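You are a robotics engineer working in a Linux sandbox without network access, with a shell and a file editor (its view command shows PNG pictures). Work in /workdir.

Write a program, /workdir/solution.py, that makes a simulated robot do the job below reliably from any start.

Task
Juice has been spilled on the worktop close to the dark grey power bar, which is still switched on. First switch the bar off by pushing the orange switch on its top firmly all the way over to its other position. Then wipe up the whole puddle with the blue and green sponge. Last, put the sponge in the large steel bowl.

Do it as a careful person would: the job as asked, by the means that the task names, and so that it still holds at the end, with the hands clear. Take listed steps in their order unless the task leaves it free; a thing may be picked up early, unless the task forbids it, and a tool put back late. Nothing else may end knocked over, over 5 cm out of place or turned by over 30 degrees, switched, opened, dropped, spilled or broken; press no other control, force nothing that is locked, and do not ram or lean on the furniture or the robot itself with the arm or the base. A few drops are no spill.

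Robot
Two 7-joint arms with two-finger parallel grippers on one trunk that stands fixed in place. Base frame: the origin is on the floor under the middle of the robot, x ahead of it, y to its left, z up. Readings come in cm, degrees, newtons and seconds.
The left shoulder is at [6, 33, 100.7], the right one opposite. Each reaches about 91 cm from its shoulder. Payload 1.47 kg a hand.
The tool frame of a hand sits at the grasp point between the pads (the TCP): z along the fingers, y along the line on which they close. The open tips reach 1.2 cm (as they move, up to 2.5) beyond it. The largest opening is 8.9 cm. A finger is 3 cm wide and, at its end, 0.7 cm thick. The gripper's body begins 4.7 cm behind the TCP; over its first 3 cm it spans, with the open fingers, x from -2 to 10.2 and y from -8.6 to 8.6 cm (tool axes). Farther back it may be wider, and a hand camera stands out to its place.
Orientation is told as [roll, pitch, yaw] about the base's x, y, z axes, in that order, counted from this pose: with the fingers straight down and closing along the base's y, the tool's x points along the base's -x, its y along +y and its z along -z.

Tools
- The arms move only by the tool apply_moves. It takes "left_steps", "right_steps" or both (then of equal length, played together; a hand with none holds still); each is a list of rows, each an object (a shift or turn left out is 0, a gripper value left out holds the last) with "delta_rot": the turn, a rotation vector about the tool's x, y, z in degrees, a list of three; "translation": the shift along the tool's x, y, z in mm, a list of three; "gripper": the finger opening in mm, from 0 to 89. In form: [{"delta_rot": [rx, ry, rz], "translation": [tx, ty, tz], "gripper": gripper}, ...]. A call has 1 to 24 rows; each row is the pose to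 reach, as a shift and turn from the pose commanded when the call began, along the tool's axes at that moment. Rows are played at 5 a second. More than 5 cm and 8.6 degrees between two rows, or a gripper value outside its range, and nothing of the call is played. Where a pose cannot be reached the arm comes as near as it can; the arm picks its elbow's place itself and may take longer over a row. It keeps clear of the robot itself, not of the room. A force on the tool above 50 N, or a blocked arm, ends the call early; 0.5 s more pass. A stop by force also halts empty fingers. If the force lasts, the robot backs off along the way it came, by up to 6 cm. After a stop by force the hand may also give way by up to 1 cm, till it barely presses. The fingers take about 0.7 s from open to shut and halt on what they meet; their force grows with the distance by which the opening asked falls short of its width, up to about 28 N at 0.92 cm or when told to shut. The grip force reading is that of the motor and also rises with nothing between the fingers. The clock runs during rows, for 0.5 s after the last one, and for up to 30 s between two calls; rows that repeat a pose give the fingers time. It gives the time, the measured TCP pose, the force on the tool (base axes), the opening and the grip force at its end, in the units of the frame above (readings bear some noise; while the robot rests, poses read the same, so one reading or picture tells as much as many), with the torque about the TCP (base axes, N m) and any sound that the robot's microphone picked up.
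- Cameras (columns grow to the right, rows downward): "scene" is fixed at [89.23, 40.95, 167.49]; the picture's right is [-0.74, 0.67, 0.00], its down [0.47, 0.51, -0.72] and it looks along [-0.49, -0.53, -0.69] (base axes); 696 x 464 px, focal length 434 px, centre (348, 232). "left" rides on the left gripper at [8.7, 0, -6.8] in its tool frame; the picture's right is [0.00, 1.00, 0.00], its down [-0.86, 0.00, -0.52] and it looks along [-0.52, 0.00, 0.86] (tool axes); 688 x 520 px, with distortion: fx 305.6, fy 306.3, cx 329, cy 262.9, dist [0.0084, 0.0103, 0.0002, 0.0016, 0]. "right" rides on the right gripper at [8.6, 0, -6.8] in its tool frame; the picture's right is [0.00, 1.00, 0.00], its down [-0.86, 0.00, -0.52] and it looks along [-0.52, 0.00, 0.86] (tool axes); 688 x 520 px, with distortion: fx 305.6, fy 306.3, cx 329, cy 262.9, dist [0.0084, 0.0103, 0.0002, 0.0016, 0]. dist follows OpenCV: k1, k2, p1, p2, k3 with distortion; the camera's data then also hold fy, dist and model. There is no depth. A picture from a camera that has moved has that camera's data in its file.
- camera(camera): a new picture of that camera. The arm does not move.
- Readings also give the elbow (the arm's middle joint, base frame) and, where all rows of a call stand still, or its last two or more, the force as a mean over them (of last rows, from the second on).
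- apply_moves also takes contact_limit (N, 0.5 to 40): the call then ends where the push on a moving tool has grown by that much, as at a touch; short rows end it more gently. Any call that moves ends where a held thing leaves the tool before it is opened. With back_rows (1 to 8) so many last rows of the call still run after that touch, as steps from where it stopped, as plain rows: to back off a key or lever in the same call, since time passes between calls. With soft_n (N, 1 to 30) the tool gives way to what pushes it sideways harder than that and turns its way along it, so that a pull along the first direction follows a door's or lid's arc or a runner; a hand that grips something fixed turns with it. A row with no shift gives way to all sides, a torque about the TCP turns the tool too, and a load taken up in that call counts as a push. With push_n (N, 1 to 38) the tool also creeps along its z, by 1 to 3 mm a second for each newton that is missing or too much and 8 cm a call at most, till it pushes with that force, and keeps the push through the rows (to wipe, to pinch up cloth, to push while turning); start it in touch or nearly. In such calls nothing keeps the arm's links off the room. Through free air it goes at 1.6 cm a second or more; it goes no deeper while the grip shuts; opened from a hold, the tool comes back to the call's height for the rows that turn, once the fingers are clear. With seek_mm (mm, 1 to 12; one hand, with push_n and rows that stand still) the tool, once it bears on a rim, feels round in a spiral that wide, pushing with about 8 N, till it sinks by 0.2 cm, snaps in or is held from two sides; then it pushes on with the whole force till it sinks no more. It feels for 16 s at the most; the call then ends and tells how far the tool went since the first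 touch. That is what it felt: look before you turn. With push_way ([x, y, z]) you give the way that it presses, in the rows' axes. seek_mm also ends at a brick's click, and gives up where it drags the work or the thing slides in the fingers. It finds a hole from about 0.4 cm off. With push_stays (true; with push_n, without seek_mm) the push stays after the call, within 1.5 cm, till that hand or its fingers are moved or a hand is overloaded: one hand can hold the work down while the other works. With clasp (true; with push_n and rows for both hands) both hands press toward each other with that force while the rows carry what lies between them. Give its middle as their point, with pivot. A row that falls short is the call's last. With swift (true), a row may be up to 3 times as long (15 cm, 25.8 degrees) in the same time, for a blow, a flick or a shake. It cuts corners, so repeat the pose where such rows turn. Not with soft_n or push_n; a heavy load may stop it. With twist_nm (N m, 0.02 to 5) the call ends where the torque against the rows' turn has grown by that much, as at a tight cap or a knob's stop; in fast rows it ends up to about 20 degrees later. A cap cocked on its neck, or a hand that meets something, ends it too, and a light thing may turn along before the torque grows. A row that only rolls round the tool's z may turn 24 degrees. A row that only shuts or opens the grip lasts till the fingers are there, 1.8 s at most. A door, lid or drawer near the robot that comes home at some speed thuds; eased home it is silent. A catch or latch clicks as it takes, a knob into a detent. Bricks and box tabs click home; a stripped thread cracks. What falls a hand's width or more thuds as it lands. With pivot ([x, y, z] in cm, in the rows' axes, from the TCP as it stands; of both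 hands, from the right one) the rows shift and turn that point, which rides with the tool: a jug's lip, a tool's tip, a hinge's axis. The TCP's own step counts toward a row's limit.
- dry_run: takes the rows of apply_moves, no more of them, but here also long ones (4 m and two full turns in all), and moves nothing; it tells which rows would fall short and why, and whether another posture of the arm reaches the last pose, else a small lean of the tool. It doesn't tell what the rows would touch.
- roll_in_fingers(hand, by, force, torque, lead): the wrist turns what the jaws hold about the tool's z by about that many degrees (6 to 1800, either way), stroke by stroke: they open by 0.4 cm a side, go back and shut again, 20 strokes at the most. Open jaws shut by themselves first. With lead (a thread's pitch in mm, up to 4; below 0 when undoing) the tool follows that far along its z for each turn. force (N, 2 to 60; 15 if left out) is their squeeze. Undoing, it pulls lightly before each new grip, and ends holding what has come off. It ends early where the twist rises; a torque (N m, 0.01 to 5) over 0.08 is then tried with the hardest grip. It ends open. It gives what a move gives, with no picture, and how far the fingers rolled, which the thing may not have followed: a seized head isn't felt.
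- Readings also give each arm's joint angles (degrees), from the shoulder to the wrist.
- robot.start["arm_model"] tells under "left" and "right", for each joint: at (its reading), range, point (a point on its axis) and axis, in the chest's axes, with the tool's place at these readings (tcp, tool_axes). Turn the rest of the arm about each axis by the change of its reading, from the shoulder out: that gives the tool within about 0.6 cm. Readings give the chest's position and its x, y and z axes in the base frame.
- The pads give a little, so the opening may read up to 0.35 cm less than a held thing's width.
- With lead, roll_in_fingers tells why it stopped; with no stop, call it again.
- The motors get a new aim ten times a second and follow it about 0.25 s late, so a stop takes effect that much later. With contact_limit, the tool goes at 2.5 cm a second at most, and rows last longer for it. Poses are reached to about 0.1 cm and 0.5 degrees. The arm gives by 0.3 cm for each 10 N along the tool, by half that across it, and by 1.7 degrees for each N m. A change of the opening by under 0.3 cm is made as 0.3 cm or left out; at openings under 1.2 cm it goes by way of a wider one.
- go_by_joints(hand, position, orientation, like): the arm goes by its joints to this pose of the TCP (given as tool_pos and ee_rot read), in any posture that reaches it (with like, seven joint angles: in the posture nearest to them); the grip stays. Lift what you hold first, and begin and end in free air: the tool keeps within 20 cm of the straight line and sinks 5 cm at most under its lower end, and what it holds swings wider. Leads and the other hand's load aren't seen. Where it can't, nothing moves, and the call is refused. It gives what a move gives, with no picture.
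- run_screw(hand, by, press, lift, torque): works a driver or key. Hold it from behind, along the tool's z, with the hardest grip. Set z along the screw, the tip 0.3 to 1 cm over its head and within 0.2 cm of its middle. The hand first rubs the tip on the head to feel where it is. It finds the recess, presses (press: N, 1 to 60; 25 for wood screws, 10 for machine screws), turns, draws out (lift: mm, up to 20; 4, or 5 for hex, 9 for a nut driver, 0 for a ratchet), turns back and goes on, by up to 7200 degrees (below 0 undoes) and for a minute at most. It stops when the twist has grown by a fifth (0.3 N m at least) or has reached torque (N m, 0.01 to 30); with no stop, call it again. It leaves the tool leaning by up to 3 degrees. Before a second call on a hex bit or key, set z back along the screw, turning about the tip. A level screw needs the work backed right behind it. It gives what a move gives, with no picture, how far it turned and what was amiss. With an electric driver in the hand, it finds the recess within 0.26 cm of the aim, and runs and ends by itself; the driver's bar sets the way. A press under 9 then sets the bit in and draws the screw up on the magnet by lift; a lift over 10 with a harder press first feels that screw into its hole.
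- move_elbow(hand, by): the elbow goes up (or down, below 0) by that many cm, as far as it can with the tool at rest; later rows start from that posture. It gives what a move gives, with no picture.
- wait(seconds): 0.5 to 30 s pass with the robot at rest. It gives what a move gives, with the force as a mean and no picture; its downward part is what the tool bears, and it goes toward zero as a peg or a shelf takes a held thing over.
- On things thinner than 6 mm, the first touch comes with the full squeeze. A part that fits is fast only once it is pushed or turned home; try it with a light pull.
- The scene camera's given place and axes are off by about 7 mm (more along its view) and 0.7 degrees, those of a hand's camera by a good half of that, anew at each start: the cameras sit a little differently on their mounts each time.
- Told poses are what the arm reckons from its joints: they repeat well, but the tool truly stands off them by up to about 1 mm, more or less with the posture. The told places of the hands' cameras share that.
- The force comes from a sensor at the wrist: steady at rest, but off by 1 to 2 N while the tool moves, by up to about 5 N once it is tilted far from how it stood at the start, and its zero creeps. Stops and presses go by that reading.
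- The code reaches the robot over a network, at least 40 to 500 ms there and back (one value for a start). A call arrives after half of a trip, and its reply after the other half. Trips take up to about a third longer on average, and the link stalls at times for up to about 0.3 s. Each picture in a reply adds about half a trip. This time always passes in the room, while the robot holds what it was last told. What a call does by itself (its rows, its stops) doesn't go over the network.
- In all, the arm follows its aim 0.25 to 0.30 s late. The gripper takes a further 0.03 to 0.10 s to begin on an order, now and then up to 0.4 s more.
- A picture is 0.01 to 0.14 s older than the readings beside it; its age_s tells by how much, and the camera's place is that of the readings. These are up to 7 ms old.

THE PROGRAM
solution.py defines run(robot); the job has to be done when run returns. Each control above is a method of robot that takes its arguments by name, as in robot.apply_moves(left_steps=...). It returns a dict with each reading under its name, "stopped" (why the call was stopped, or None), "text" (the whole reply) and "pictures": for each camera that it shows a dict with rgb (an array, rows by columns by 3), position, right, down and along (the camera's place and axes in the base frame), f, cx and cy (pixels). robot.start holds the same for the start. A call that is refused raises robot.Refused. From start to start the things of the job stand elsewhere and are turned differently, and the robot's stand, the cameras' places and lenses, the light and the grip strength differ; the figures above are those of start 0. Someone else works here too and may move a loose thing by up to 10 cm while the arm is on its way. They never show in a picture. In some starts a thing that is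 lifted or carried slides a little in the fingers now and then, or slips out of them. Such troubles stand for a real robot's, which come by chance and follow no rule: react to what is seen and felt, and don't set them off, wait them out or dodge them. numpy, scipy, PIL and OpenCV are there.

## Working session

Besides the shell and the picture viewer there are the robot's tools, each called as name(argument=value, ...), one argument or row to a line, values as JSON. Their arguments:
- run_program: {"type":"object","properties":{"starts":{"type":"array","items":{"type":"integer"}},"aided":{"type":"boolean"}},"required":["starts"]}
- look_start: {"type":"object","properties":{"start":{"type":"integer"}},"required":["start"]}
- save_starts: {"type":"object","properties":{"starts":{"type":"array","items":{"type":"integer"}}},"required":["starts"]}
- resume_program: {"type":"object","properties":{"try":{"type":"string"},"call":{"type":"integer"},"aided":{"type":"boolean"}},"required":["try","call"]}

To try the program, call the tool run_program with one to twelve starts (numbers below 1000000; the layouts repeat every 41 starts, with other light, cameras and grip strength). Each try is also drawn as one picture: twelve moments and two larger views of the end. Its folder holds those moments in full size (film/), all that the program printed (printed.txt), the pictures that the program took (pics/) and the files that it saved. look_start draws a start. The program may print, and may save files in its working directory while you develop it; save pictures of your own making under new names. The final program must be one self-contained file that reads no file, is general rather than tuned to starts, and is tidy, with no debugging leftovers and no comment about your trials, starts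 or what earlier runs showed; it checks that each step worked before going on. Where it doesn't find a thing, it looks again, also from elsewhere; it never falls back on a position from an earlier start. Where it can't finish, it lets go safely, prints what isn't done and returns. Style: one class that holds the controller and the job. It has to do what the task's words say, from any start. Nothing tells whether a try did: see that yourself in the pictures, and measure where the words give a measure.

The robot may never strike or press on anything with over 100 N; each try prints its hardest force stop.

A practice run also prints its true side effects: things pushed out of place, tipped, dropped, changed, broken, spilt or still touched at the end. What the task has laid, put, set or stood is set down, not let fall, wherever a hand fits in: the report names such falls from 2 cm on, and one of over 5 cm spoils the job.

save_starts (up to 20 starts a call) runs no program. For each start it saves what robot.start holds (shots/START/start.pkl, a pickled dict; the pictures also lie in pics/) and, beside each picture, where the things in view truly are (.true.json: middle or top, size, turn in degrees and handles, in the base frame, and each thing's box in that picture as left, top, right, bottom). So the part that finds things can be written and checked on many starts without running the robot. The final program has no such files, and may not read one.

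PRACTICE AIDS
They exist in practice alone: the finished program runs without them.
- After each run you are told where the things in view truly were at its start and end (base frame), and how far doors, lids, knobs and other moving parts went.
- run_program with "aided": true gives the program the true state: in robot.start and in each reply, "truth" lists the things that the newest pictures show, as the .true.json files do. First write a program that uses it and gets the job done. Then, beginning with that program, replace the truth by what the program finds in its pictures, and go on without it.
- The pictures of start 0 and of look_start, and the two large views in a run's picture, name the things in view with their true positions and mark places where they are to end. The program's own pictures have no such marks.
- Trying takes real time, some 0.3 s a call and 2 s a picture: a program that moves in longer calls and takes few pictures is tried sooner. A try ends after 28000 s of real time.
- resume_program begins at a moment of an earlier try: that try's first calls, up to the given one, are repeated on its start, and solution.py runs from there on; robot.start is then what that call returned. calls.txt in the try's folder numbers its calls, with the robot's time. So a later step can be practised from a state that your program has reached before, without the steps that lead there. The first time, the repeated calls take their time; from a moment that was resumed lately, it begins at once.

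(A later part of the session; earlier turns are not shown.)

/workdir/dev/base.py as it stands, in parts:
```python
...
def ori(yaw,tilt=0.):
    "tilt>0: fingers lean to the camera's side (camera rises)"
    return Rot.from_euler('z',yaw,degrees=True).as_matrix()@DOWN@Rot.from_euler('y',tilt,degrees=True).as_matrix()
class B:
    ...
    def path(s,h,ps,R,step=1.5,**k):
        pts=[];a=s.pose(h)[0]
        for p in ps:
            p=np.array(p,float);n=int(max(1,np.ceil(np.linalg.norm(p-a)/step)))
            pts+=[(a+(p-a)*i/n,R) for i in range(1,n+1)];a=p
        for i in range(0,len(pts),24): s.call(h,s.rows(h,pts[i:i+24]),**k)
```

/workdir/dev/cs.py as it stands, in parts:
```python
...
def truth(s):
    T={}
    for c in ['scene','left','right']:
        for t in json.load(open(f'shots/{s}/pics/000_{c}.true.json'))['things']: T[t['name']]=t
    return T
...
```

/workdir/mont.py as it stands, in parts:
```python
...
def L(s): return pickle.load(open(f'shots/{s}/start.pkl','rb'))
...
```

View /workdir/view/a.png

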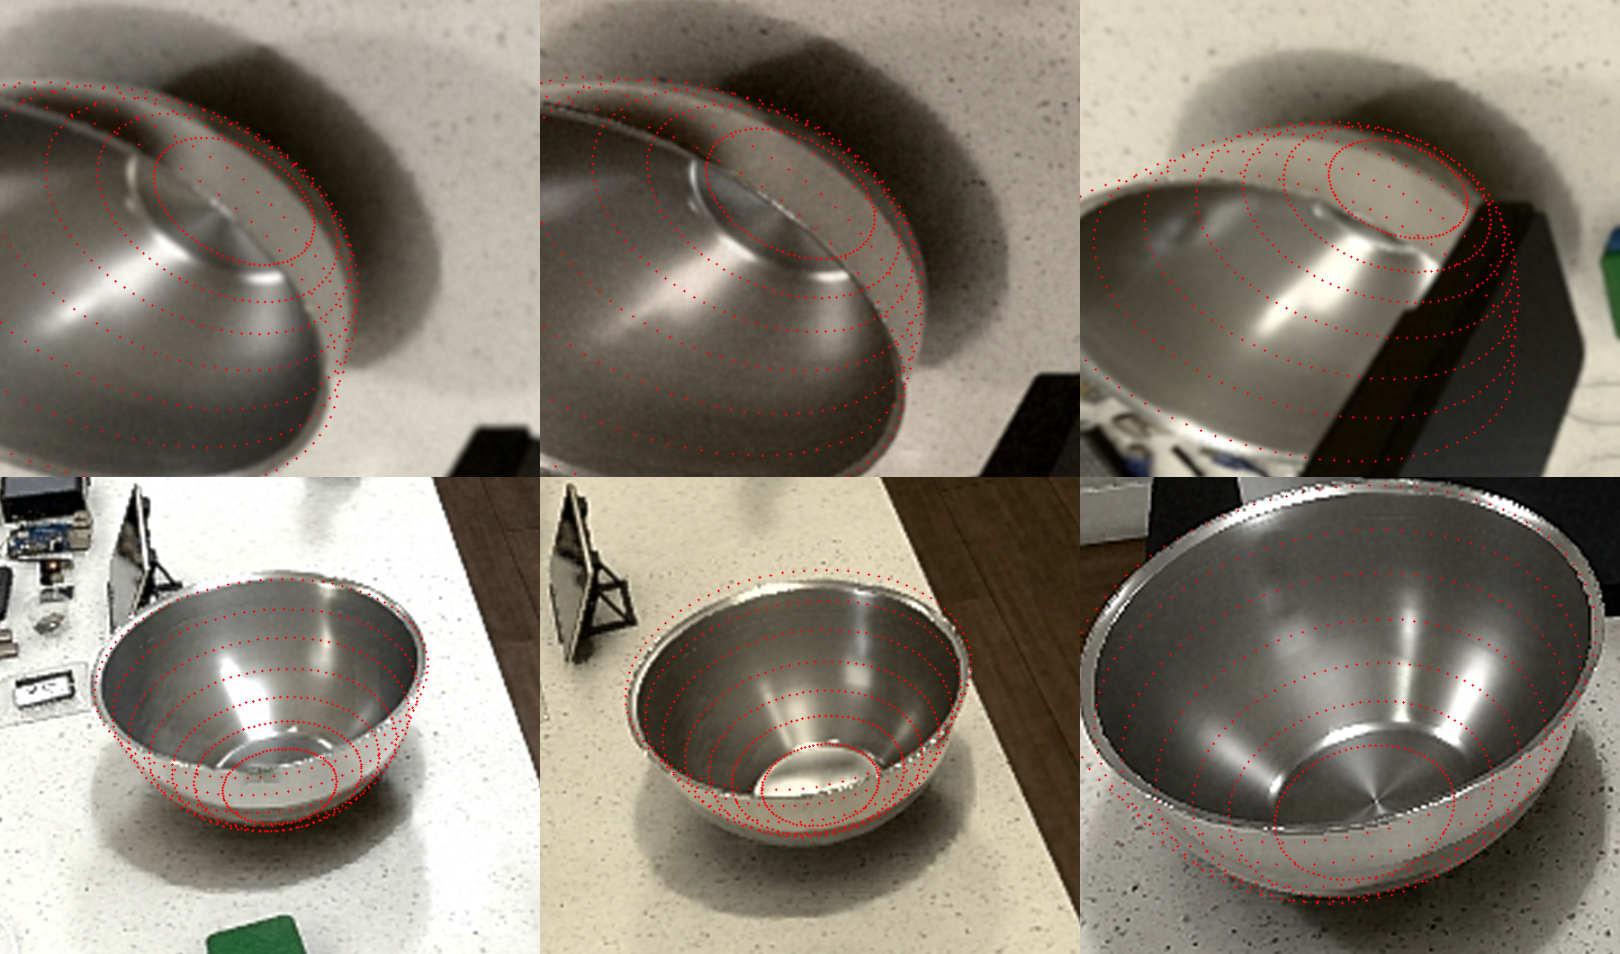

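```bash
cd /workdir; head -5 runs/006_start3/calls.txt | cut -c1-200; cat > main.py <<'E'
"""Switch the power bar off, wipe up the juice, and lay the sponge in the steel bowl.

The left hand works the switch and the right hand the sponge. Units are cm, degrees and newtons,
in the base frame. A hand's pose is [x, y, z, heading, lean]: heading is the direction in which
the hand's camera stands out, and lean tips the fingers from straight down toward that side.
"""
import itertools
from types import SimpleNamespace

import cv2
import numpy as np
from scipy.spatial.transform import Rotation

# The robot
FINGERS_DOWN = np.diag([-1.0, 1.0, -1.0])
WRIST_BEHIND, WRIST_ASIDE = 24.7, 7.6       # the wrist joint, from the TCP
MAX_STRETCH = 62.5                          # shoulder to wrist, with the elbow still bent
MAX_TWIST = 150.0                           # heading, from the line out of the shoulder

# The things
TOP = 90.0                                  # height of the worktop
BAR_LENGTH, BAR_WIDTH, BAR_HEIGHT = 17.3, 5.6, 3.4
SWITCH_TOP = TOP + 4.4
SWITCH_ON, SWITCH_OFF = 2.3, 3.3            # the switch's middle, from the bar's end
BAR_PARTS = (((0.0, 17.3), (-2.8, 2.8), 3.4),       # along, across, height: housing,
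             ((1.6, 4.0), (-0.9, 0.9), 4.4),        # switch,
             ((2.0, 4.0), (-7.3, -2.8), 2.5),       # mains cord,
             ((7.4, 15.8), (2.8, 6.0), 1.7))        # plugs
SPONGE_RESTS = ((9.5, 6.5, 3.2), (9.5, 3.2, 6.5), (6.5, 3.2, 9.5))      # length, width, height
BOWL_HEIGHTS = (0.5, 1.5, 3.0, 5.0, 7.5, 10.0, 12.5)
BOWL_RADII = (5.2, 6.8, 8.4, 9.9, 11.1, 11.9, 12.7)
RIM = TOP + BOWL_HEIGHTS[-1]

# The work
TRAVEL = RIM + 6.0                          # an empty hand's TCP passes over everything here
LOOK_HEIGHT, LOOK_LEAN = 28.0, 20.0
LEANS = (8.0, 12.0, 16.0, 20.0, 24.0)
SWITCH_FORCE = 12.0
WIPE_FORCE = 5.0


class SpillJob:
    """The controller of both arms, what they see, and the job."""

    def __init__(self, robot):
        self.robot = robot
        self.state = robot.start
        self.shoulder, self.lens, self.aim, self.pose = {}, {}, {}, {}
        for hand in ("left", "right"):
            joint = robot.start["arm_model"][hand]["point"][0]
            self.shoulder[hand] = np.add(robot.start["chest position"], joint)
            place, axes = self.measured(hand)
            self.lens[hand] = axes.T @ (robot.start["pictures"][hand]["position"] - place)
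            self.take_measured_pose(hand)
        self.bar = self.bowl = self.puddle = self.sponge = self.grasp = None
        self.to_do = ["switch the bar off", "wipe up the puddle", "put the sponge in the bowl"]

    # ------------------------------------------------------------------ geometry

    @staticmethod
    def unit(angle):
        return np.array([np.cos(np.radians(angle)), np.sin(np.radians(angle))])

    @staticmethod
    def wrap(angle, period=360.0):
        return (angle + period / 2) % period - period / 2

    @staticmethod
    def axes_of(pose):
        turn = Rotation.from_euler("yz", [-pose[4], pose[3]], degrees=True).as_matrix()
        return turn @ np.diag([1.0, -1.0, -1.0])

    @staticmethod
    def raised(pose, by):
        return pose + np.array([0, 0, by, 0, 0])

    @staticmethod
    def at_height(pose, z):
        return np.r_[pose[:2], z, pose[3:]]

    @staticmethod
    def fill(*ranges, spacing=1.7):
        """Points that fill a box, its corners included."""
        ticks = [np.linspace(a, b, int(np.ceil((b - a) / spacing)) + 1) for a, b in ranges]
        return np.stack(np.meshgrid(*ticks), -1).reshape(-1, len(ranges))

    def lay(self, points, origin, angle):
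        """Points given along and across a thing, in the base frame."""
        out = np.array(points, float)
        out[..., :2] = origin + out[..., :1] * self.unit(angle) + out[..., 1:2] * self.unit(angle + 90)
        return out

    @staticmethod
    def between(start, end, step, turn):
        """Evenly spaced poses after start, up to end."""
        change = end - start
        count = max(1, np.linalg.norm(change[:3]) / step, np.linalg.norm(change[3:]) / turn)
        return list(np.linspace(start, end, int(np.ceil(count)) + 1)[1:])

    def bearing(self, hand, place):
        dx, dy = place[:2] - self.shoulder[hand][:2]
        return np.degrees(np.arctan2(dy, dx))

    def facing(self, hand, place, heading):
        """The same heading, counted so that the wrist turns to it within its range."""
        bearing = self.bearing(hand, place)
        return bearing + self.wrap(heading - bearing)

    def reaches(self, hand, pose):
        fingers = self.axes_of(pose)[:, 2]
        arm = pose[:3] - WRIST_BEHIND * fingers - self.shoulder[hand]
        stretch = np.hypot(arm @ fingers, np.linalg.norm(np.cross(arm, fingers)) - WRIST_ASIDE)
        return stretch < MAX_STRETCH and abs(pose[3] - self.bearing(hand, pose)) < MAX_TWIST

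    def pulled_in(self, hand, pose):
        """The pose, drawn toward the shoulder until the arm reaches it."""
        pose = pose.copy()
        for _ in range(40):
            if self.reaches(hand, pose):
                break
            pose[:2] -= self.unit(self.bearing(hand, pose))
        return pose

    @staticmethod
    def tip_reach(opening):
        """How far the fingertips stand beyond the TCP."""
        return np.sqrt(5.5 ** 2 - (opening / 2 - 0.9) ** 2) - 3.02

    def tip_drop(self, opening, lean):
        """How far the fingertips' lowest corner lies below the TCP."""
        return self.unit(abs(lean)) @ (self.tip_reach(opening), 1.5)

    def hand_shape(self, opening):
        """Points of a hand, in its tool frame."""
        pad, tip = opening / 2, self.tip_reach(opening)
        knuckle = np.interp(opening, (0, 4.5, 8.9), (5.4, 7.5, 8.7))
        back = np.interp(opening, (0, 4.5, 8.9), (-4.4, -5.0, -6.6))
        lens_x, _, lens_z = self.lens["right"]
        boxes = (((-1.5, 1.5), (pad, pad + 0.7), (tip - 2, tip)),
                 ((-1.6, 1.6), (pad, pad + 1.4), (tip - 5.5, tip - 2)),
                 ((-1.8, 1.8), (pad, (pad + 2 + knuckle) / 2), (back, (tip - 4.6 + back) / 2)),
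                 ((-1.8, 1.8), (pad, knuckle), (back - 1.5, back)),
                 ((-3.9, 3.9), (0, 5.7), (-16, -4.7)),
                 ((-6.4, -3.9), (0, 2.3), (-12.2, -8.4)),
                 ((lens_x - 1.7, lens_x + 2), (0, 2.2), (lens_z - 3.2, lens_z + 0.2)),
                 ((-4.5, 4.5), (0, 4.5), (-22, -16)))
        half = np.vstack([self.fill(*box) for box in boxes])
        return np.vstack([half, half * (1, -1, 1)])

    def clearance(self, points):
        """The least distance of the points from the bar and from the bowl's wall."""
        least = 5.0
        low = points[points[:, 2] < SWITCH_TOP + least]
        if len(low):
            local = np.c_[self.lay(low[:, :2] - self.bar.end, 0, -self.bar.angle), low[:, 2] - TOP]
            for along, across, height in BAR_PARTS:
                outside = np.maximum((along[0], across[0], -9) - local, local - (along[1], across[1], height))
                least = min(least, np.linalg.norm(np.maximum(outside, 0), axis=1).min())
        if self.bowl is not None:
            radius = np.linalg.norm(points[:, :2] - self.bowl, axis=1)
            near = (radius < BOWL_RADII[-1] + least) & (points[:, 2] < RIM + least)
            if near.any():
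                heights = np.linspace(BOWL_HEIGHTS[0], BOWL_HEIGHTS[-1], 20)
                wall = np.interp(heights, BOWL_HEIGHTS, BOWL_RADII)
                gaps = np.hypot(radius[near, None] - wall, points[near, 2:] - TOP - heights)
                least = min(least, gaps.min() - 0.3)
        return least

    def clearance_along(self, shape, poses):
        """The least clearance of a shape that rides with the tool along straight legs."""
        steps = [poses[0]]
        for pose in poses[1:]:
            steps += self.between(steps[-1], pose, 2.0, 10.0)
        return min(self.clearance(pose[:3] + shape @ self.axes_of(pose).T) for pose in steps)

    # ------------------------------------------------------------------ controller

    def measured(self, hand):
        turn = Rotation.from_euler("xyz", self.state[hand + "_ee_rot"], degrees=True)
        return np.array(self.state[hand + "_tool_pos"], float), turn.as_matrix() @ FINGERS_DOWN

    def take_measured_pose(self, hand):
        place, axes = self.aim[hand] = self.measured(hand)
        heading = self.facing(hand, place, np.degrees(np.arctan2(axes[1, 0], axes[0, 0])))
        self.pose[hand] = np.r_[place, heading, np.degrees(np.arcsin(axes[2, 0]))]

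    def play(self, hand, poses, opening=None, **options):
        """Runs one call's rows; True if the hand went through all of them."""
        place, axes = self.aim[hand]
        rows = []
        for pose in poses:
            turn = Rotation.from_matrix(axes.T @ self.axes_of(pose)).as_rotvec(degrees=True)
            rows.append({"translation": (10 * axes.T @ (pose[:3] - place)).tolist(), "delta_rot": turn.tolist()})
            if opening is not None:
                rows[-1]["gripper"] = 10 * opening
        self.state = self.robot.apply_moves(**{hand + "_steps": rows}, **options)
        if self.state["stopped"] or "out of reach" in self.state["text"]:
            self.take_measured_pose(hand)
            return False
        self.pose[hand] = poses[-1].copy()
        self.aim[hand] = poses[-1][:3].copy(), self.axes_of(poses[-1])
        return True

    def go(self, hand, *targets, step=3.5, turn=7.5, **options):
        """Moves through the targets along straight legs; True if the hand got there."""
        poses = [self.pose[hand]]
        for target in targets:
            poses += self.between(poses[-1], target, step, turn)
        return all(self.play(hand, poses[i:i + 20], **options) for i in range(1, len(poses), 20))

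    def set_opening(self, hand, opening):
        self.play(hand, [self.pose[hand]] * 4, opening=opening)

    def force(self, hand):
        self.state = self.robot.wait(seconds=0.5)
        return np.array(self.state[hand + "_ft_force"])

    def lower_to_touch(self, hand, lowest, limit):
        """Goes down until something bears the hand; True at a touch above the lowest height."""
        free = self.force(hand)[2]
        for _ in range(3):
            if self.go(hand, self.at_height(self.pose[hand], lowest), step=0.3, contact_limit=limit):
                return False
            if self.force(hand)[2] - free > 0.15 * limit:
                break
        return True

    def travel(self, hand, target, **options):
        """Takes an empty hand to a pose, over everything on the worktop."""
        legs = [target]
        if self.pose[hand][2] < TRAVEL - 0.5:
            legs.insert(0, self.at_height(self.pose[hand], TRAVEL))
        if target[2] < TRAVEL - 0.5:
            legs.insert(-1, self.at_height(target, TRAVEL))
        return self.go(hand, *[self.pulled_in(hand, leg) for leg in legs[:-1]], target, **options)

    def park(self, hand):
        side = 1 if hand == "left" else -1
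        place = self.shoulder[hand] + (38, 6 * side, 16)
        self.travel(hand, np.r_[place, self.bearing(hand, place), 10.0])

    # ------------------------------------------------------------------ cameras

    @staticmethod
    def prepared(picture):
        """Adds the brightness and the two colour ratios of each pixel, with the worktop as white."""
        rgb = cv2.GaussianBlur(picture["rgb"].astype(np.float32), (0, 0), 0.7) + 4
        total = rgb.sum(-1)
        rgb /= np.median(rgb[total >= np.percentile(total, 70)], axis=0)
        matrix = np.array([[picture["f"], 0, picture["cx"]],
                           [0, picture.get("fy", picture["f"]), picture["cy"]], [0, 0, 1.0]])
        return SimpleNamespace(
            place=np.array(picture["position"]), matrix=matrix,
            axes=np.array([picture["right"], picture["down"], picture["along"]]),
            distortion=np.array(picture.get("dist", np.zeros(5)), float), light=rgb.max(-1),
            red=np.log(rgb[..., 0] / rgb[..., 1]), blue=np.log(rgb[..., 2] / rgb[..., 1]))

    def view(self, camera):
        return self.prepared(self.robot.camera(camera=camera)["pictures"][camera])

    def look_down(self, hand, place, height=LOOK_HEIGHT, swing=0.0):
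        """Brings an empty hand's camera over a place, fingers shut, and takes a picture."""
        pose = np.r_[place[:2], TOP + height, self.bearing(hand, place) + swing, LOOK_LEAN]
        pose[:3] -= self.axes_of(pose) @ self.lens[hand]
        self.travel(hand, self.pulled_in(hand, pose), opening=0)
        return self.view(hand)

    def search(self, hand, find, views=()):
        """Finds a thing in the views, or else from several places over the worktop."""
        side = 1 if hand == "left" else -1
        places = [self.shoulder[hand][:2] + (x, y * side) for x, y in ((45, -22), (58, -20), (48, 0), (40, -40))]
        for view in itertools.chain(views, (self.look_down(hand, place, 38.0) for place in places)):
            found = find(view)
            if found is not None:
                return found
        return None

    @staticmethod
    def sample(view, image, points):
        """The image's values where the points show in it; nan outside the picture."""
        local = (points - view.place) @ view.axes.T
        x, y = np.moveaxis(local[..., :2] / np.maximum(local[..., 2:], 1e-3), -1, 0)
        k1, k2, p1, p2, k3 = view.distortion
        square = np.minimum(x * x + y * y, 4.0)
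        gain = 1 + square * (k1 + square * (k2 + square * k3))
        u = view.matrix[0, 2] + view.matrix[0, 0] * (x * gain + 2 * p1 * x * y + p2 * (square + 2 * x * x))
        v = view.matrix[1, 2] + view.matrix[1, 1] * (y * gain + 2 * p2 * x * y + p1 * (square + 2 * y * y))
        maps = [np.atleast_2d(np.clip(m, -9, 9999)).astype(np.float32) for m in (u, v)]
        return cv2.remap(image.astype(np.float32), *maps, cv2.INTER_LINEAR, borderValue=np.nan).reshape(u.shape)

    @staticmethod
    def on_level(view, pixels, z):
        """Where the pixels' rays meet the level z."""
        flat = cv2.undistortPoints(pixels.reshape(-1, 1, 2).astype(float), view.matrix, view.distortion)
        rays = np.c_[flat.reshape(-1, 2), np.ones(len(flat))] @ view.axes
        reach = (z - view.place[2]) / np.minimum(rays[:, 2:], -0.05)
        return (view.place + rays * reach)[:, :2].astype(np.float32)

    @staticmethod
    def outlines(mask, least_pixels):
        found, _ = cv2.findContours(mask.astype(np.uint8), cv2.RETR_EXTERNAL, cv2.CHAIN_APPROX_NONE)
        return [outline for outline in found if cv2.contourArea(outline) >= least_pixels]

    @staticmethod
    def rectangle(points):
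        """Middle, direction of the long side, length and width of the least rectangle round points."""
        middle, (a, b), angle = cv2.minAreaRect(np.asarray(points, np.float32))
        return np.array(middle), angle if a >= b else angle + 90, max(a, b), min(a, b)

    def find_bar(self, view):
        """The dark bar that lies under a small orange knob, and where on it the knob stands."""
        inside = self.fill((5, BAR_LENGTH - 1), (-2.2, 2.2), spacing=1.5)
        around = self.fill((-2, 2), (-2, 2), spacing=1.0)
        around = around[np.abs(around).max(1) > 1.5] * (0.85, 1)
        flanks = self.fill((1, BAR_LENGTH - 1), (1, 1), spacing=0.6)
        flanks = np.vstack([flanks, flanks * (1, -1)])

        def light(points, origin, angle):
            points = np.c_[self.lay(points, origin, angle), np.full(len(points), TOP + BAR_HEIGHT)]
            return np.nan_to_num(np.minimum(self.sample(view, view.light, points), 0.8), nan=0.6)

        best = None
        orange = (view.red > 0.33) & (view.blue < -0.3) & (view.light > 0.6)
        for outline in self.outlines(orange, 4):
            switch, _, length, _ = self.rectangle(self.on_level(view, outline, SWITCH_TOP))
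            if not 0.8 < length < 3.2:
                continue

            def contrast(angle, band, switch=switch):
                end = switch - SWITCH_ON * self.unit(angle)
                outer, inner = (light(flanks * (1, BAR_WIDTH / 2 + d), end, angle).mean() for d in (band, -band))
                return outer - inner - 0.5 * light(inside, end, angle).mean()

            angle = max(np.arange(0, 360, 4.0), key=lambda a: contrast(a, 1.2))
            angle = max(angle + np.arange(-5, 5.1, 0.5), key=lambda a: contrast(a, 0.3))
            score = contrast(angle, 1.2)
            if score < 0 or np.median(light(around, switch, angle)) > 0.6 or (best and score < best.score):
                continue
            offsets = np.arange(1.3, 4.6, 0.05)
            profile = [light(self.fill((-d, -d), (-1.6, 1.6), spacing=0.4), switch, angle).mean() for d in offsets]
            profile = np.array(profile)
            offset = offsets[4:-4][np.argmax(profile[8:] - profile[:-8])]
            best = SimpleNamespace(switch=switch, angle=angle, offset=offset, score=score,
                                   end=switch - offset * self.unit(angle))
        return best

    def lamp_is_lit(self, view, bar):
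        points = self.lay(self.fill((4.8, 6.6), (-0.9, 0.9), (TOP + BAR_HEIGHT,) * 2, spacing=0.06), bar.end, bar.angle)
        green = np.where(view.light > 0.4, -np.maximum(view.red, view.blue), 0)
        return np.nanmax(self.sample(view, green, points)) > 0.15

    def juice_patches(self, view, tint, least_area):
        """Outlines, on the worktop, of what has the colour of juice."""
        wet = (view.red - view.blue > tint) & (view.red > 0.2 * tint) & (view.red < 0.36) & (view.light > 0.5)
        wet = cv2.morphologyEx(wet.astype(np.uint8), cv2.MORPH_OPEN, np.ones((3, 3), np.uint8))
        patches = [self.on_level(view, outline, TOP) for outline in self.outlines(wet, 6)]
        return [patch for patch in patches if cv2.contourArea(patch) > least_area]

    def find_puddle(self, view):
        """The outline of the largest patch of juice near the bar."""
        patches = [patch for patch in self.juice_patches(view, 0.3, 8.0)
                   if np.linalg.norm(patch - self.bar.switch, axis=1).max() < 40
                   and np.nanmean(self.sample(view, view.light, np.c_[patch, np.full(len(patch), TOP)])) > 0.7]
        return max(patches, key=cv2.contourArea, default=None)

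    def juice_left(self, view):
        """Outline points of any juice on or near the puddle's place."""
        hull = cv2.convexHull(self.puddle)
        patches = [patch for patch in self.juice_patches(view, 0.2, 0.15)
                   if cv2.pointPolygonTest(hull, patch.mean(0).tolist(), True) > -4]
        return np.vstack(patches) if patches else None

    @staticmethod
    def sponge_colours(view):
        seen = view.light > 0.1
        green = seen & (view.red < -0.45) & (view.blue < -0.3)
        blue = seen & (view.red < -0.4) & (view.blue > 0.3)
        return green, cv2.morphologyEx((green | blue).astype(np.uint8), cv2.MORPH_CLOSE, np.ones((5, 5), np.uint8)) > 0

    def find_sponge(self, view):
        """The sponge's place, direction and resting shape; misfit tells how well its outline agrees."""
        green, either = self.sponge_colours(view)
        best = None
        for mask, shapes in ((green, SPONGE_RESTS[:1]), (either, SPONGE_RESTS)):
            for outline, shape in itertools.product(self.outlines(mask, 100), shapes):
                points = self.on_level(view, outline, TOP + shape[2])
                place, angle, length, width = self.rectangle(points)
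                misfit = abs(length - shape[0]) + abs(width - shape[1]) + 0.5 * (mask is either)
                misfit += 10 * max(0, 0.85 - cv2.contourArea(points) / max(length * width, 1e-3))
                if misfit < 7 and (best is None or misfit < best.misfit):
                    best = SimpleNamespace(place=place, angle=angle, shape=shape, misfit=misfit)
        return best

    def find_bowl(self, view):
        """The middle of the circle that has the rim's size at the rim's height."""
        cell = 0.25
        x, y = np.meshgrid(np.arange(15, 100, cell), np.arange(-85, 35, cell), indexing="ij")
        level = self.sample(view, np.minimum(view.light, 1.2), np.stack([x, y, np.full_like(x, RIM)], -1))
        slope_x, slope_y = np.gradient(cv2.GaussianBlur(level, (0, 0), 0.8))
        edges = np.nan_to_num((slope_x + 1j * slope_y) ** 2 / (slope_x ** 2 + slope_y ** 2 + 0.04 ** 2))
        ticks = cell * np.arange(-56, 57)
        offsets = ticks[:, None] + 1j * ticks
        ring = np.exp(-0.5 * ((np.abs(offsets) - BOWL_RADII[-1]) / 0.3) ** 2)
        ring = ring / ring.sum() * np.exp(2j * np.angle(offsets))
        score = sum(cv2.filter2D(part(edges).astype(np.float32), -1, part(ring), borderType=cv2.BORDER_CONSTANT)
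                    for part in (np.real, np.imag))
        peak = np.unravel_index(score.argmax(), score.shape)
        return SimpleNamespace(place=np.array([x[peak], y[peak]]), score=score[peak]) if score[peak] > 0.2 else None
E
cat > dev/t1.py <<'E'
import sys;sys.path.insert(0,'dev');sys.path.insert(0,'.')
from cs import *
from main import *
import time
class R:pass
for s in S:
    r=R();r.start=L(s);j=SpillJob(r);T=truth(s)
    sw=np.array(T['power bar switch']['centre'][:2]);sp=np.array(T['sponge']['centre'][:2]);bo=np.array(T['steel mixing bowl']['centre'][:2])
    line=f'{s:2d} '
    for c in ['left','right','scene']:
        v=j.prepared(r.start['pictures'][c]);b=j.find_bar(v)
        j.bar=SimpleNamespace(switch=sw)
        p=j.find_puddle(v);q=j.find_sponge(v);o=j.find_bowl(v)
        n=np.linalg.norm
        line+='| '+(f'b{n(b.switch-sw):.1f} {b.angle:.0f} {b.score:.2f}' if b else 'b-'.ljust(13))+' '+(f'p{n(p.mean(0)-sw-[-16,-3.5]):.1f}' if p is not None else 'p-  ')+' '+(f's{n(q.place-sp):.1f}/{q.misfit:.1f}' if q else 's-     ')+' '+(f'o{n(o.place-bo):.1f}/{o.score:.2f}' if o else 'o-       ')
    print(line,np.round(j.lens['right'],1),np.round(j.pose['left'][3:]),np.round(j.pose['right'][3:]))
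p=np.array([0,0,0,40,20.]);import base
print(np.abs(j.axes_of(p)-base.ori(220,20)).max())
E
time python3 dev/t1.py
```

```text
1 2.4 s apply_moves
2 5.0 s apply_moves
3 7.2 s apply_moves
4 7.3 s camera
5 10.6 s apply_moves
 0 | b0.5 257 0.02 p0.6 s0.5/2.2 o-       | b-            p0.5 s0.8/0.5 o0.9/0.54| b-            p1.8 s1.5/0.3 o2.1/0.61 [ 8.7 -0.  -6.8] [-180.   -0.] [180.  -0.]
 1 | b0.8 250 0.03 p1.0 s-      o-       | b1.0 250 0.04 p0.8 s0.4/0.5 o0.8/0.52| b-            p2.9 s1.7/0.3 o1.9/0.64 [ 8.6 -0.  -6.9] [-180.   -0.] [180.   0.]
 2 | b0.1 260 0.02 p0.2 s0.3/0.5 o82.3/0.22| b0.7 258 0.05 p0.4 s0.8/0.4 o0.9/0.32| b-            p1.4 s1.2/0.7 o1.8/0.62 [ 8.7 -0.  -6.9] [-180.   -0.] [180.  -0.]
 3 | b0.5 264 0.03 p0.1 s0.5/0.5 o0.5/0.29| b-            p0.6 s0.1/1.0 o0.6/0.56| b2.0 272 0.07 p2.1 s1.5/0.2 o1.0/0.58 [ 8.6 -0.  -6.8] [-180.    0.] [180.   0.]
 4 | b0.3 260 0.05 p0.1 s0.2/0.3 o0.4/0.29| b-            p1.1 s1.3/0.7 o0.8/0.51| b1.1 284 0.06 p1.1 s0.8/0.4 o1.0/0.67 [ 8.7  0.  -6.8] [-180.   -0.] [180.   0.]
 5 | b0.3 260 0.04 p1.0 s0.5/0.1 o41.2/0.25| b-            p1.5 s0.9/0.7 o0.4/0.59| b-            p1.7 s1.5/0.7 o2.2/0.62 [ 8.6  0.  -6.9] [-180.    0.] [180.   0.]
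 6 | b-            p0.6 s0.5/0.8 o0.7/0.26| b-            p0.2 s0.2/1.1 o0.8/0.54| b-            p1.5 s1.7/0.9 o2.3/0.64 [ 8.5 -0.1 -6.5] [-180.    0.] [180.   0.]
 7 | b1.0 257 0.02 p1.2 s1.0/0.5 o1.0/0.28| b0.6 342 0.10 p0.7 s0.2/0.2 o0.4/0.53| b-            p1.2 s0.8/0.7 o1.3/0.59 [ 8.6 -0.  -6.9] [-180.    0.] [180.  -0.]
 8 | b1.4 257 0.04 p1.2 s1.1/1.1 o11.4/0.26| b-            p0.9 s0.8/0.5 o0.6/0.50| b-            p0.0 s0.5/0.5 o0.5/0.60 [ 8.7 -0.1 -6.8] [-180.    0.] [180.   0.]
 9 | b0.4 250 0.05 p0.1 s0.1/1.0 o0.4/0.32| b-            p0.9 s0.6/0.3 o0.6/0.46| b-            p0.8 s0.5/0.3 o0.4/0.63 [ 8.7  0.  -6.9] [-180.    0.] [180.  -0.]
10 | b-            p0.3 s0.2/0.3 o-       | b-            p0.7 s0.5/0.9 o0.3/0.50| b-            p0.3 s0.6/0.3 o1.2/0.61 [ 8.6 -0.1 -6.9] [-180.    0.] [180.   0.]
11 | b0.5 249 0.06 p0.6 s0.5/0.3 o46.6/0.20| b-            p0.7 s0.5/0.3 o0.3/0.51| b-            p1.2 s0.7/0.1 o0.9/0.71 [ 8.6 -0.  -6.8] [-180.    0.] [180.   0.]
12 | b0.2 257 0.02 p0.2 s0.1/0.7 o44.2/0.24| b1.4 16 0.08 p1.0 s1.2/0.9 o1.1/0.51| b0.9 272 0.06 p1.1 s0.7/0.6 o0.6/0.64 [ 8.6  0.  -6.9] [-180.    0.] [180.   0.]
13 | b0.3 248 0.05 p0.1 s0.4/0.4 o39.9/0.24| b0.4 338 0.04 p0.7 s0.3/0.7 o0.5/0.53| b-            p1.1 s0.6/0.2 o1.2/0.68 [ 8.6  0.  -6.8] [-180.    0.] [180.   0.]
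14 | b1.0 259 0.02 p1.2 s1.1/0.4 o36.2/0.21| b0.4 248 0.04 p0.4 s0.1/0.2 o0.5/0.55| b-            p0.5 s0.7/0.6 o0.3/0.61 [ 8.7 -0.  -6.8] [-180.    0.] [180.   0.]
15 | b0.6 248 0.06 p0.7 s0.6/0.3 o52.1/0.25| b-            p0.4 s0.1/0.6 o0.2/0.55| b-            p0.7 s1.0/0.4 o0.6/0.63 [ 8.6  0.  -6.8] [-180.    0.] [180.   0.]
16 | b0.5 260 0.02 p0.5 s0.5/0.5 o0.4/0.23| b-            p0.8 s0.9/0.1 o0.5/0.47| b-            p0.5 s0.4/0.4 o0.4/0.61 [ 8.7 -0.1 -6.8] [-180.   -0.] [180.   0.]
17 | b-            p3.4 s-      o-       | b0.6 341 0.10 p0.5 s0.2/0.2 o0.4/0.54| b-            p3.1 s2.8/0.6 o2.8/0.61 [ 8.6 -0.1 -6.8] [180.   0.] [180.  -0.]
18 | b0.3 257 0.04 p0.5 s0.6/0.4 o-       | b-            p0.3 s0.4/0.6 o0.8/0.48| b1.3 272 0.11 p1.5 s1.7/0.1 o1.3/0.68 [ 8.7 -0.  -6.8] [-180.    0.] [180.   0.]
19 | b0.5 257 0.07 p0.3 s0.2/0.6 o0.4/0.29| b0.8 258 0.05 p0.6 s0.5/0.5 o0.5/0.53| b-            p0.5 s0.8/0.3 o1.1/0.62 [ 8.6 -0.  -6.8] [-180.    0.] [180.   0.]
21 | b-            p0.4 s8.4/5.3 o55.5/0.22| b-            p0.5 s0.5/1.1 o0.3/0.46| b-            p0.6 s0.2/0.9 o0.2/0.66 [ 8.7  0.1 -6.8] [-180.    0.] [180.   0.]
22 | b0.4 248 0.04 p0.5 s0.5/0.5 o38.2/0.25| b-            p0.7 s0.8/0.8 o0.2/0.47| b-            p1.4 s1.4/0.5 o1.4/0.63 [ 8.6  0.  -6.8] [-180.    0.] [180.  -0.]
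23 | b0.7 112 0.01 p1.0 s4.1/2.7 o-       | b-            p0.6 s0.4/0.5 o0.7/0.49| b0.6 272 0.15 p1.1 s0.6/1.1 o1.1/0.68 [ 8.6 -0.  -6.8] [180.  -0.] [180.   0.]
24 | b0.6 270 0.05 p0.7 s1.1/0.6 o46.4/0.20| b-            p0.3 s0.3/0.4 o0.5/0.49| b-            p1.4 s1.1/0.6 o1.5/0.55 [ 8.7 -0.  -6.8] [-180.   -0.] [180.  -0.]
25 | b0.5 248 0.04 p0.2 s0.3/0.5 o0.5/0.38| b-            p0.5 s0.4/0.9 o0.4/0.49| b1.5 275 0.02 p1.7 s1.2/0.5 o1.4/0.69 [ 8.6 -0.1 -6.8] [-180.   -0.] [180.   0.]
26 | b-            p0.5 s0.4/0.8 o32.0/0.25| b-            p0.6 s0.6/0.8 o0.4/0.53| b-            p1.2 s0.8/0.6 o0.8/0.58 [ 8.7  0.  -6.8] [-180.    0.] [180.   0.]
27 | b0.6 248 0.04 p0.4 s0.4/0.7 o0.8/0.27| b0.6 34 0.12 p0.2 s0.2/1.0 o0.3/0.52| b-            p0.6 s1.0/0.4 o1.0/0.57 [ 8.6 -0.  -6.8] [-180.    0.] [180.   0.]
28 | b0.5 250 0.02 p0.4 s0.2/0.3 o47.3/0.22| b0.1 252 0.05 p0.3 s0.2/0.8 o0.5/0.56| b0.9 272 0.02 p0.8 s0.8/0.7 o1.1/0.69 [ 8.6 -0.1 -6.8] [-180.    0.] [180.   0.]
29 | b1.0 249 0.04 p0.4 s0.5/0.2 o44.7/0.22| b-            p0.5 s0.3/0.7 o0.4/0.52| b-            p2.3 s2.4/0.4 o1.7/0.72 [ 8.6 -0.  -6.8] [-180.   -0.] [180.  -0.]
30 | b0.6 249 0.05 p0.4 s0.5/0.4 o3.9/0.28| b-            p1.1 s1.0/0.6 o0.5/0.47| b-            p2.8 s2.2/0.4 o2.1/0.66 [ 8.7 -0.  -6.9] [-180.    0.] [180.   0.]
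1.1102230246251565e-16/workdir/main.py:400: RuntimeWarning: invalid value encountered in divide
  edges = np.nan_to_num((slope_x + 1j * slope_y) ** 2 / (slope_x ** 2 + slope_y ** 2 + 0.04 ** 2))

real	0m10.768s
user	0m10.082s
sys	0m0.679s
```

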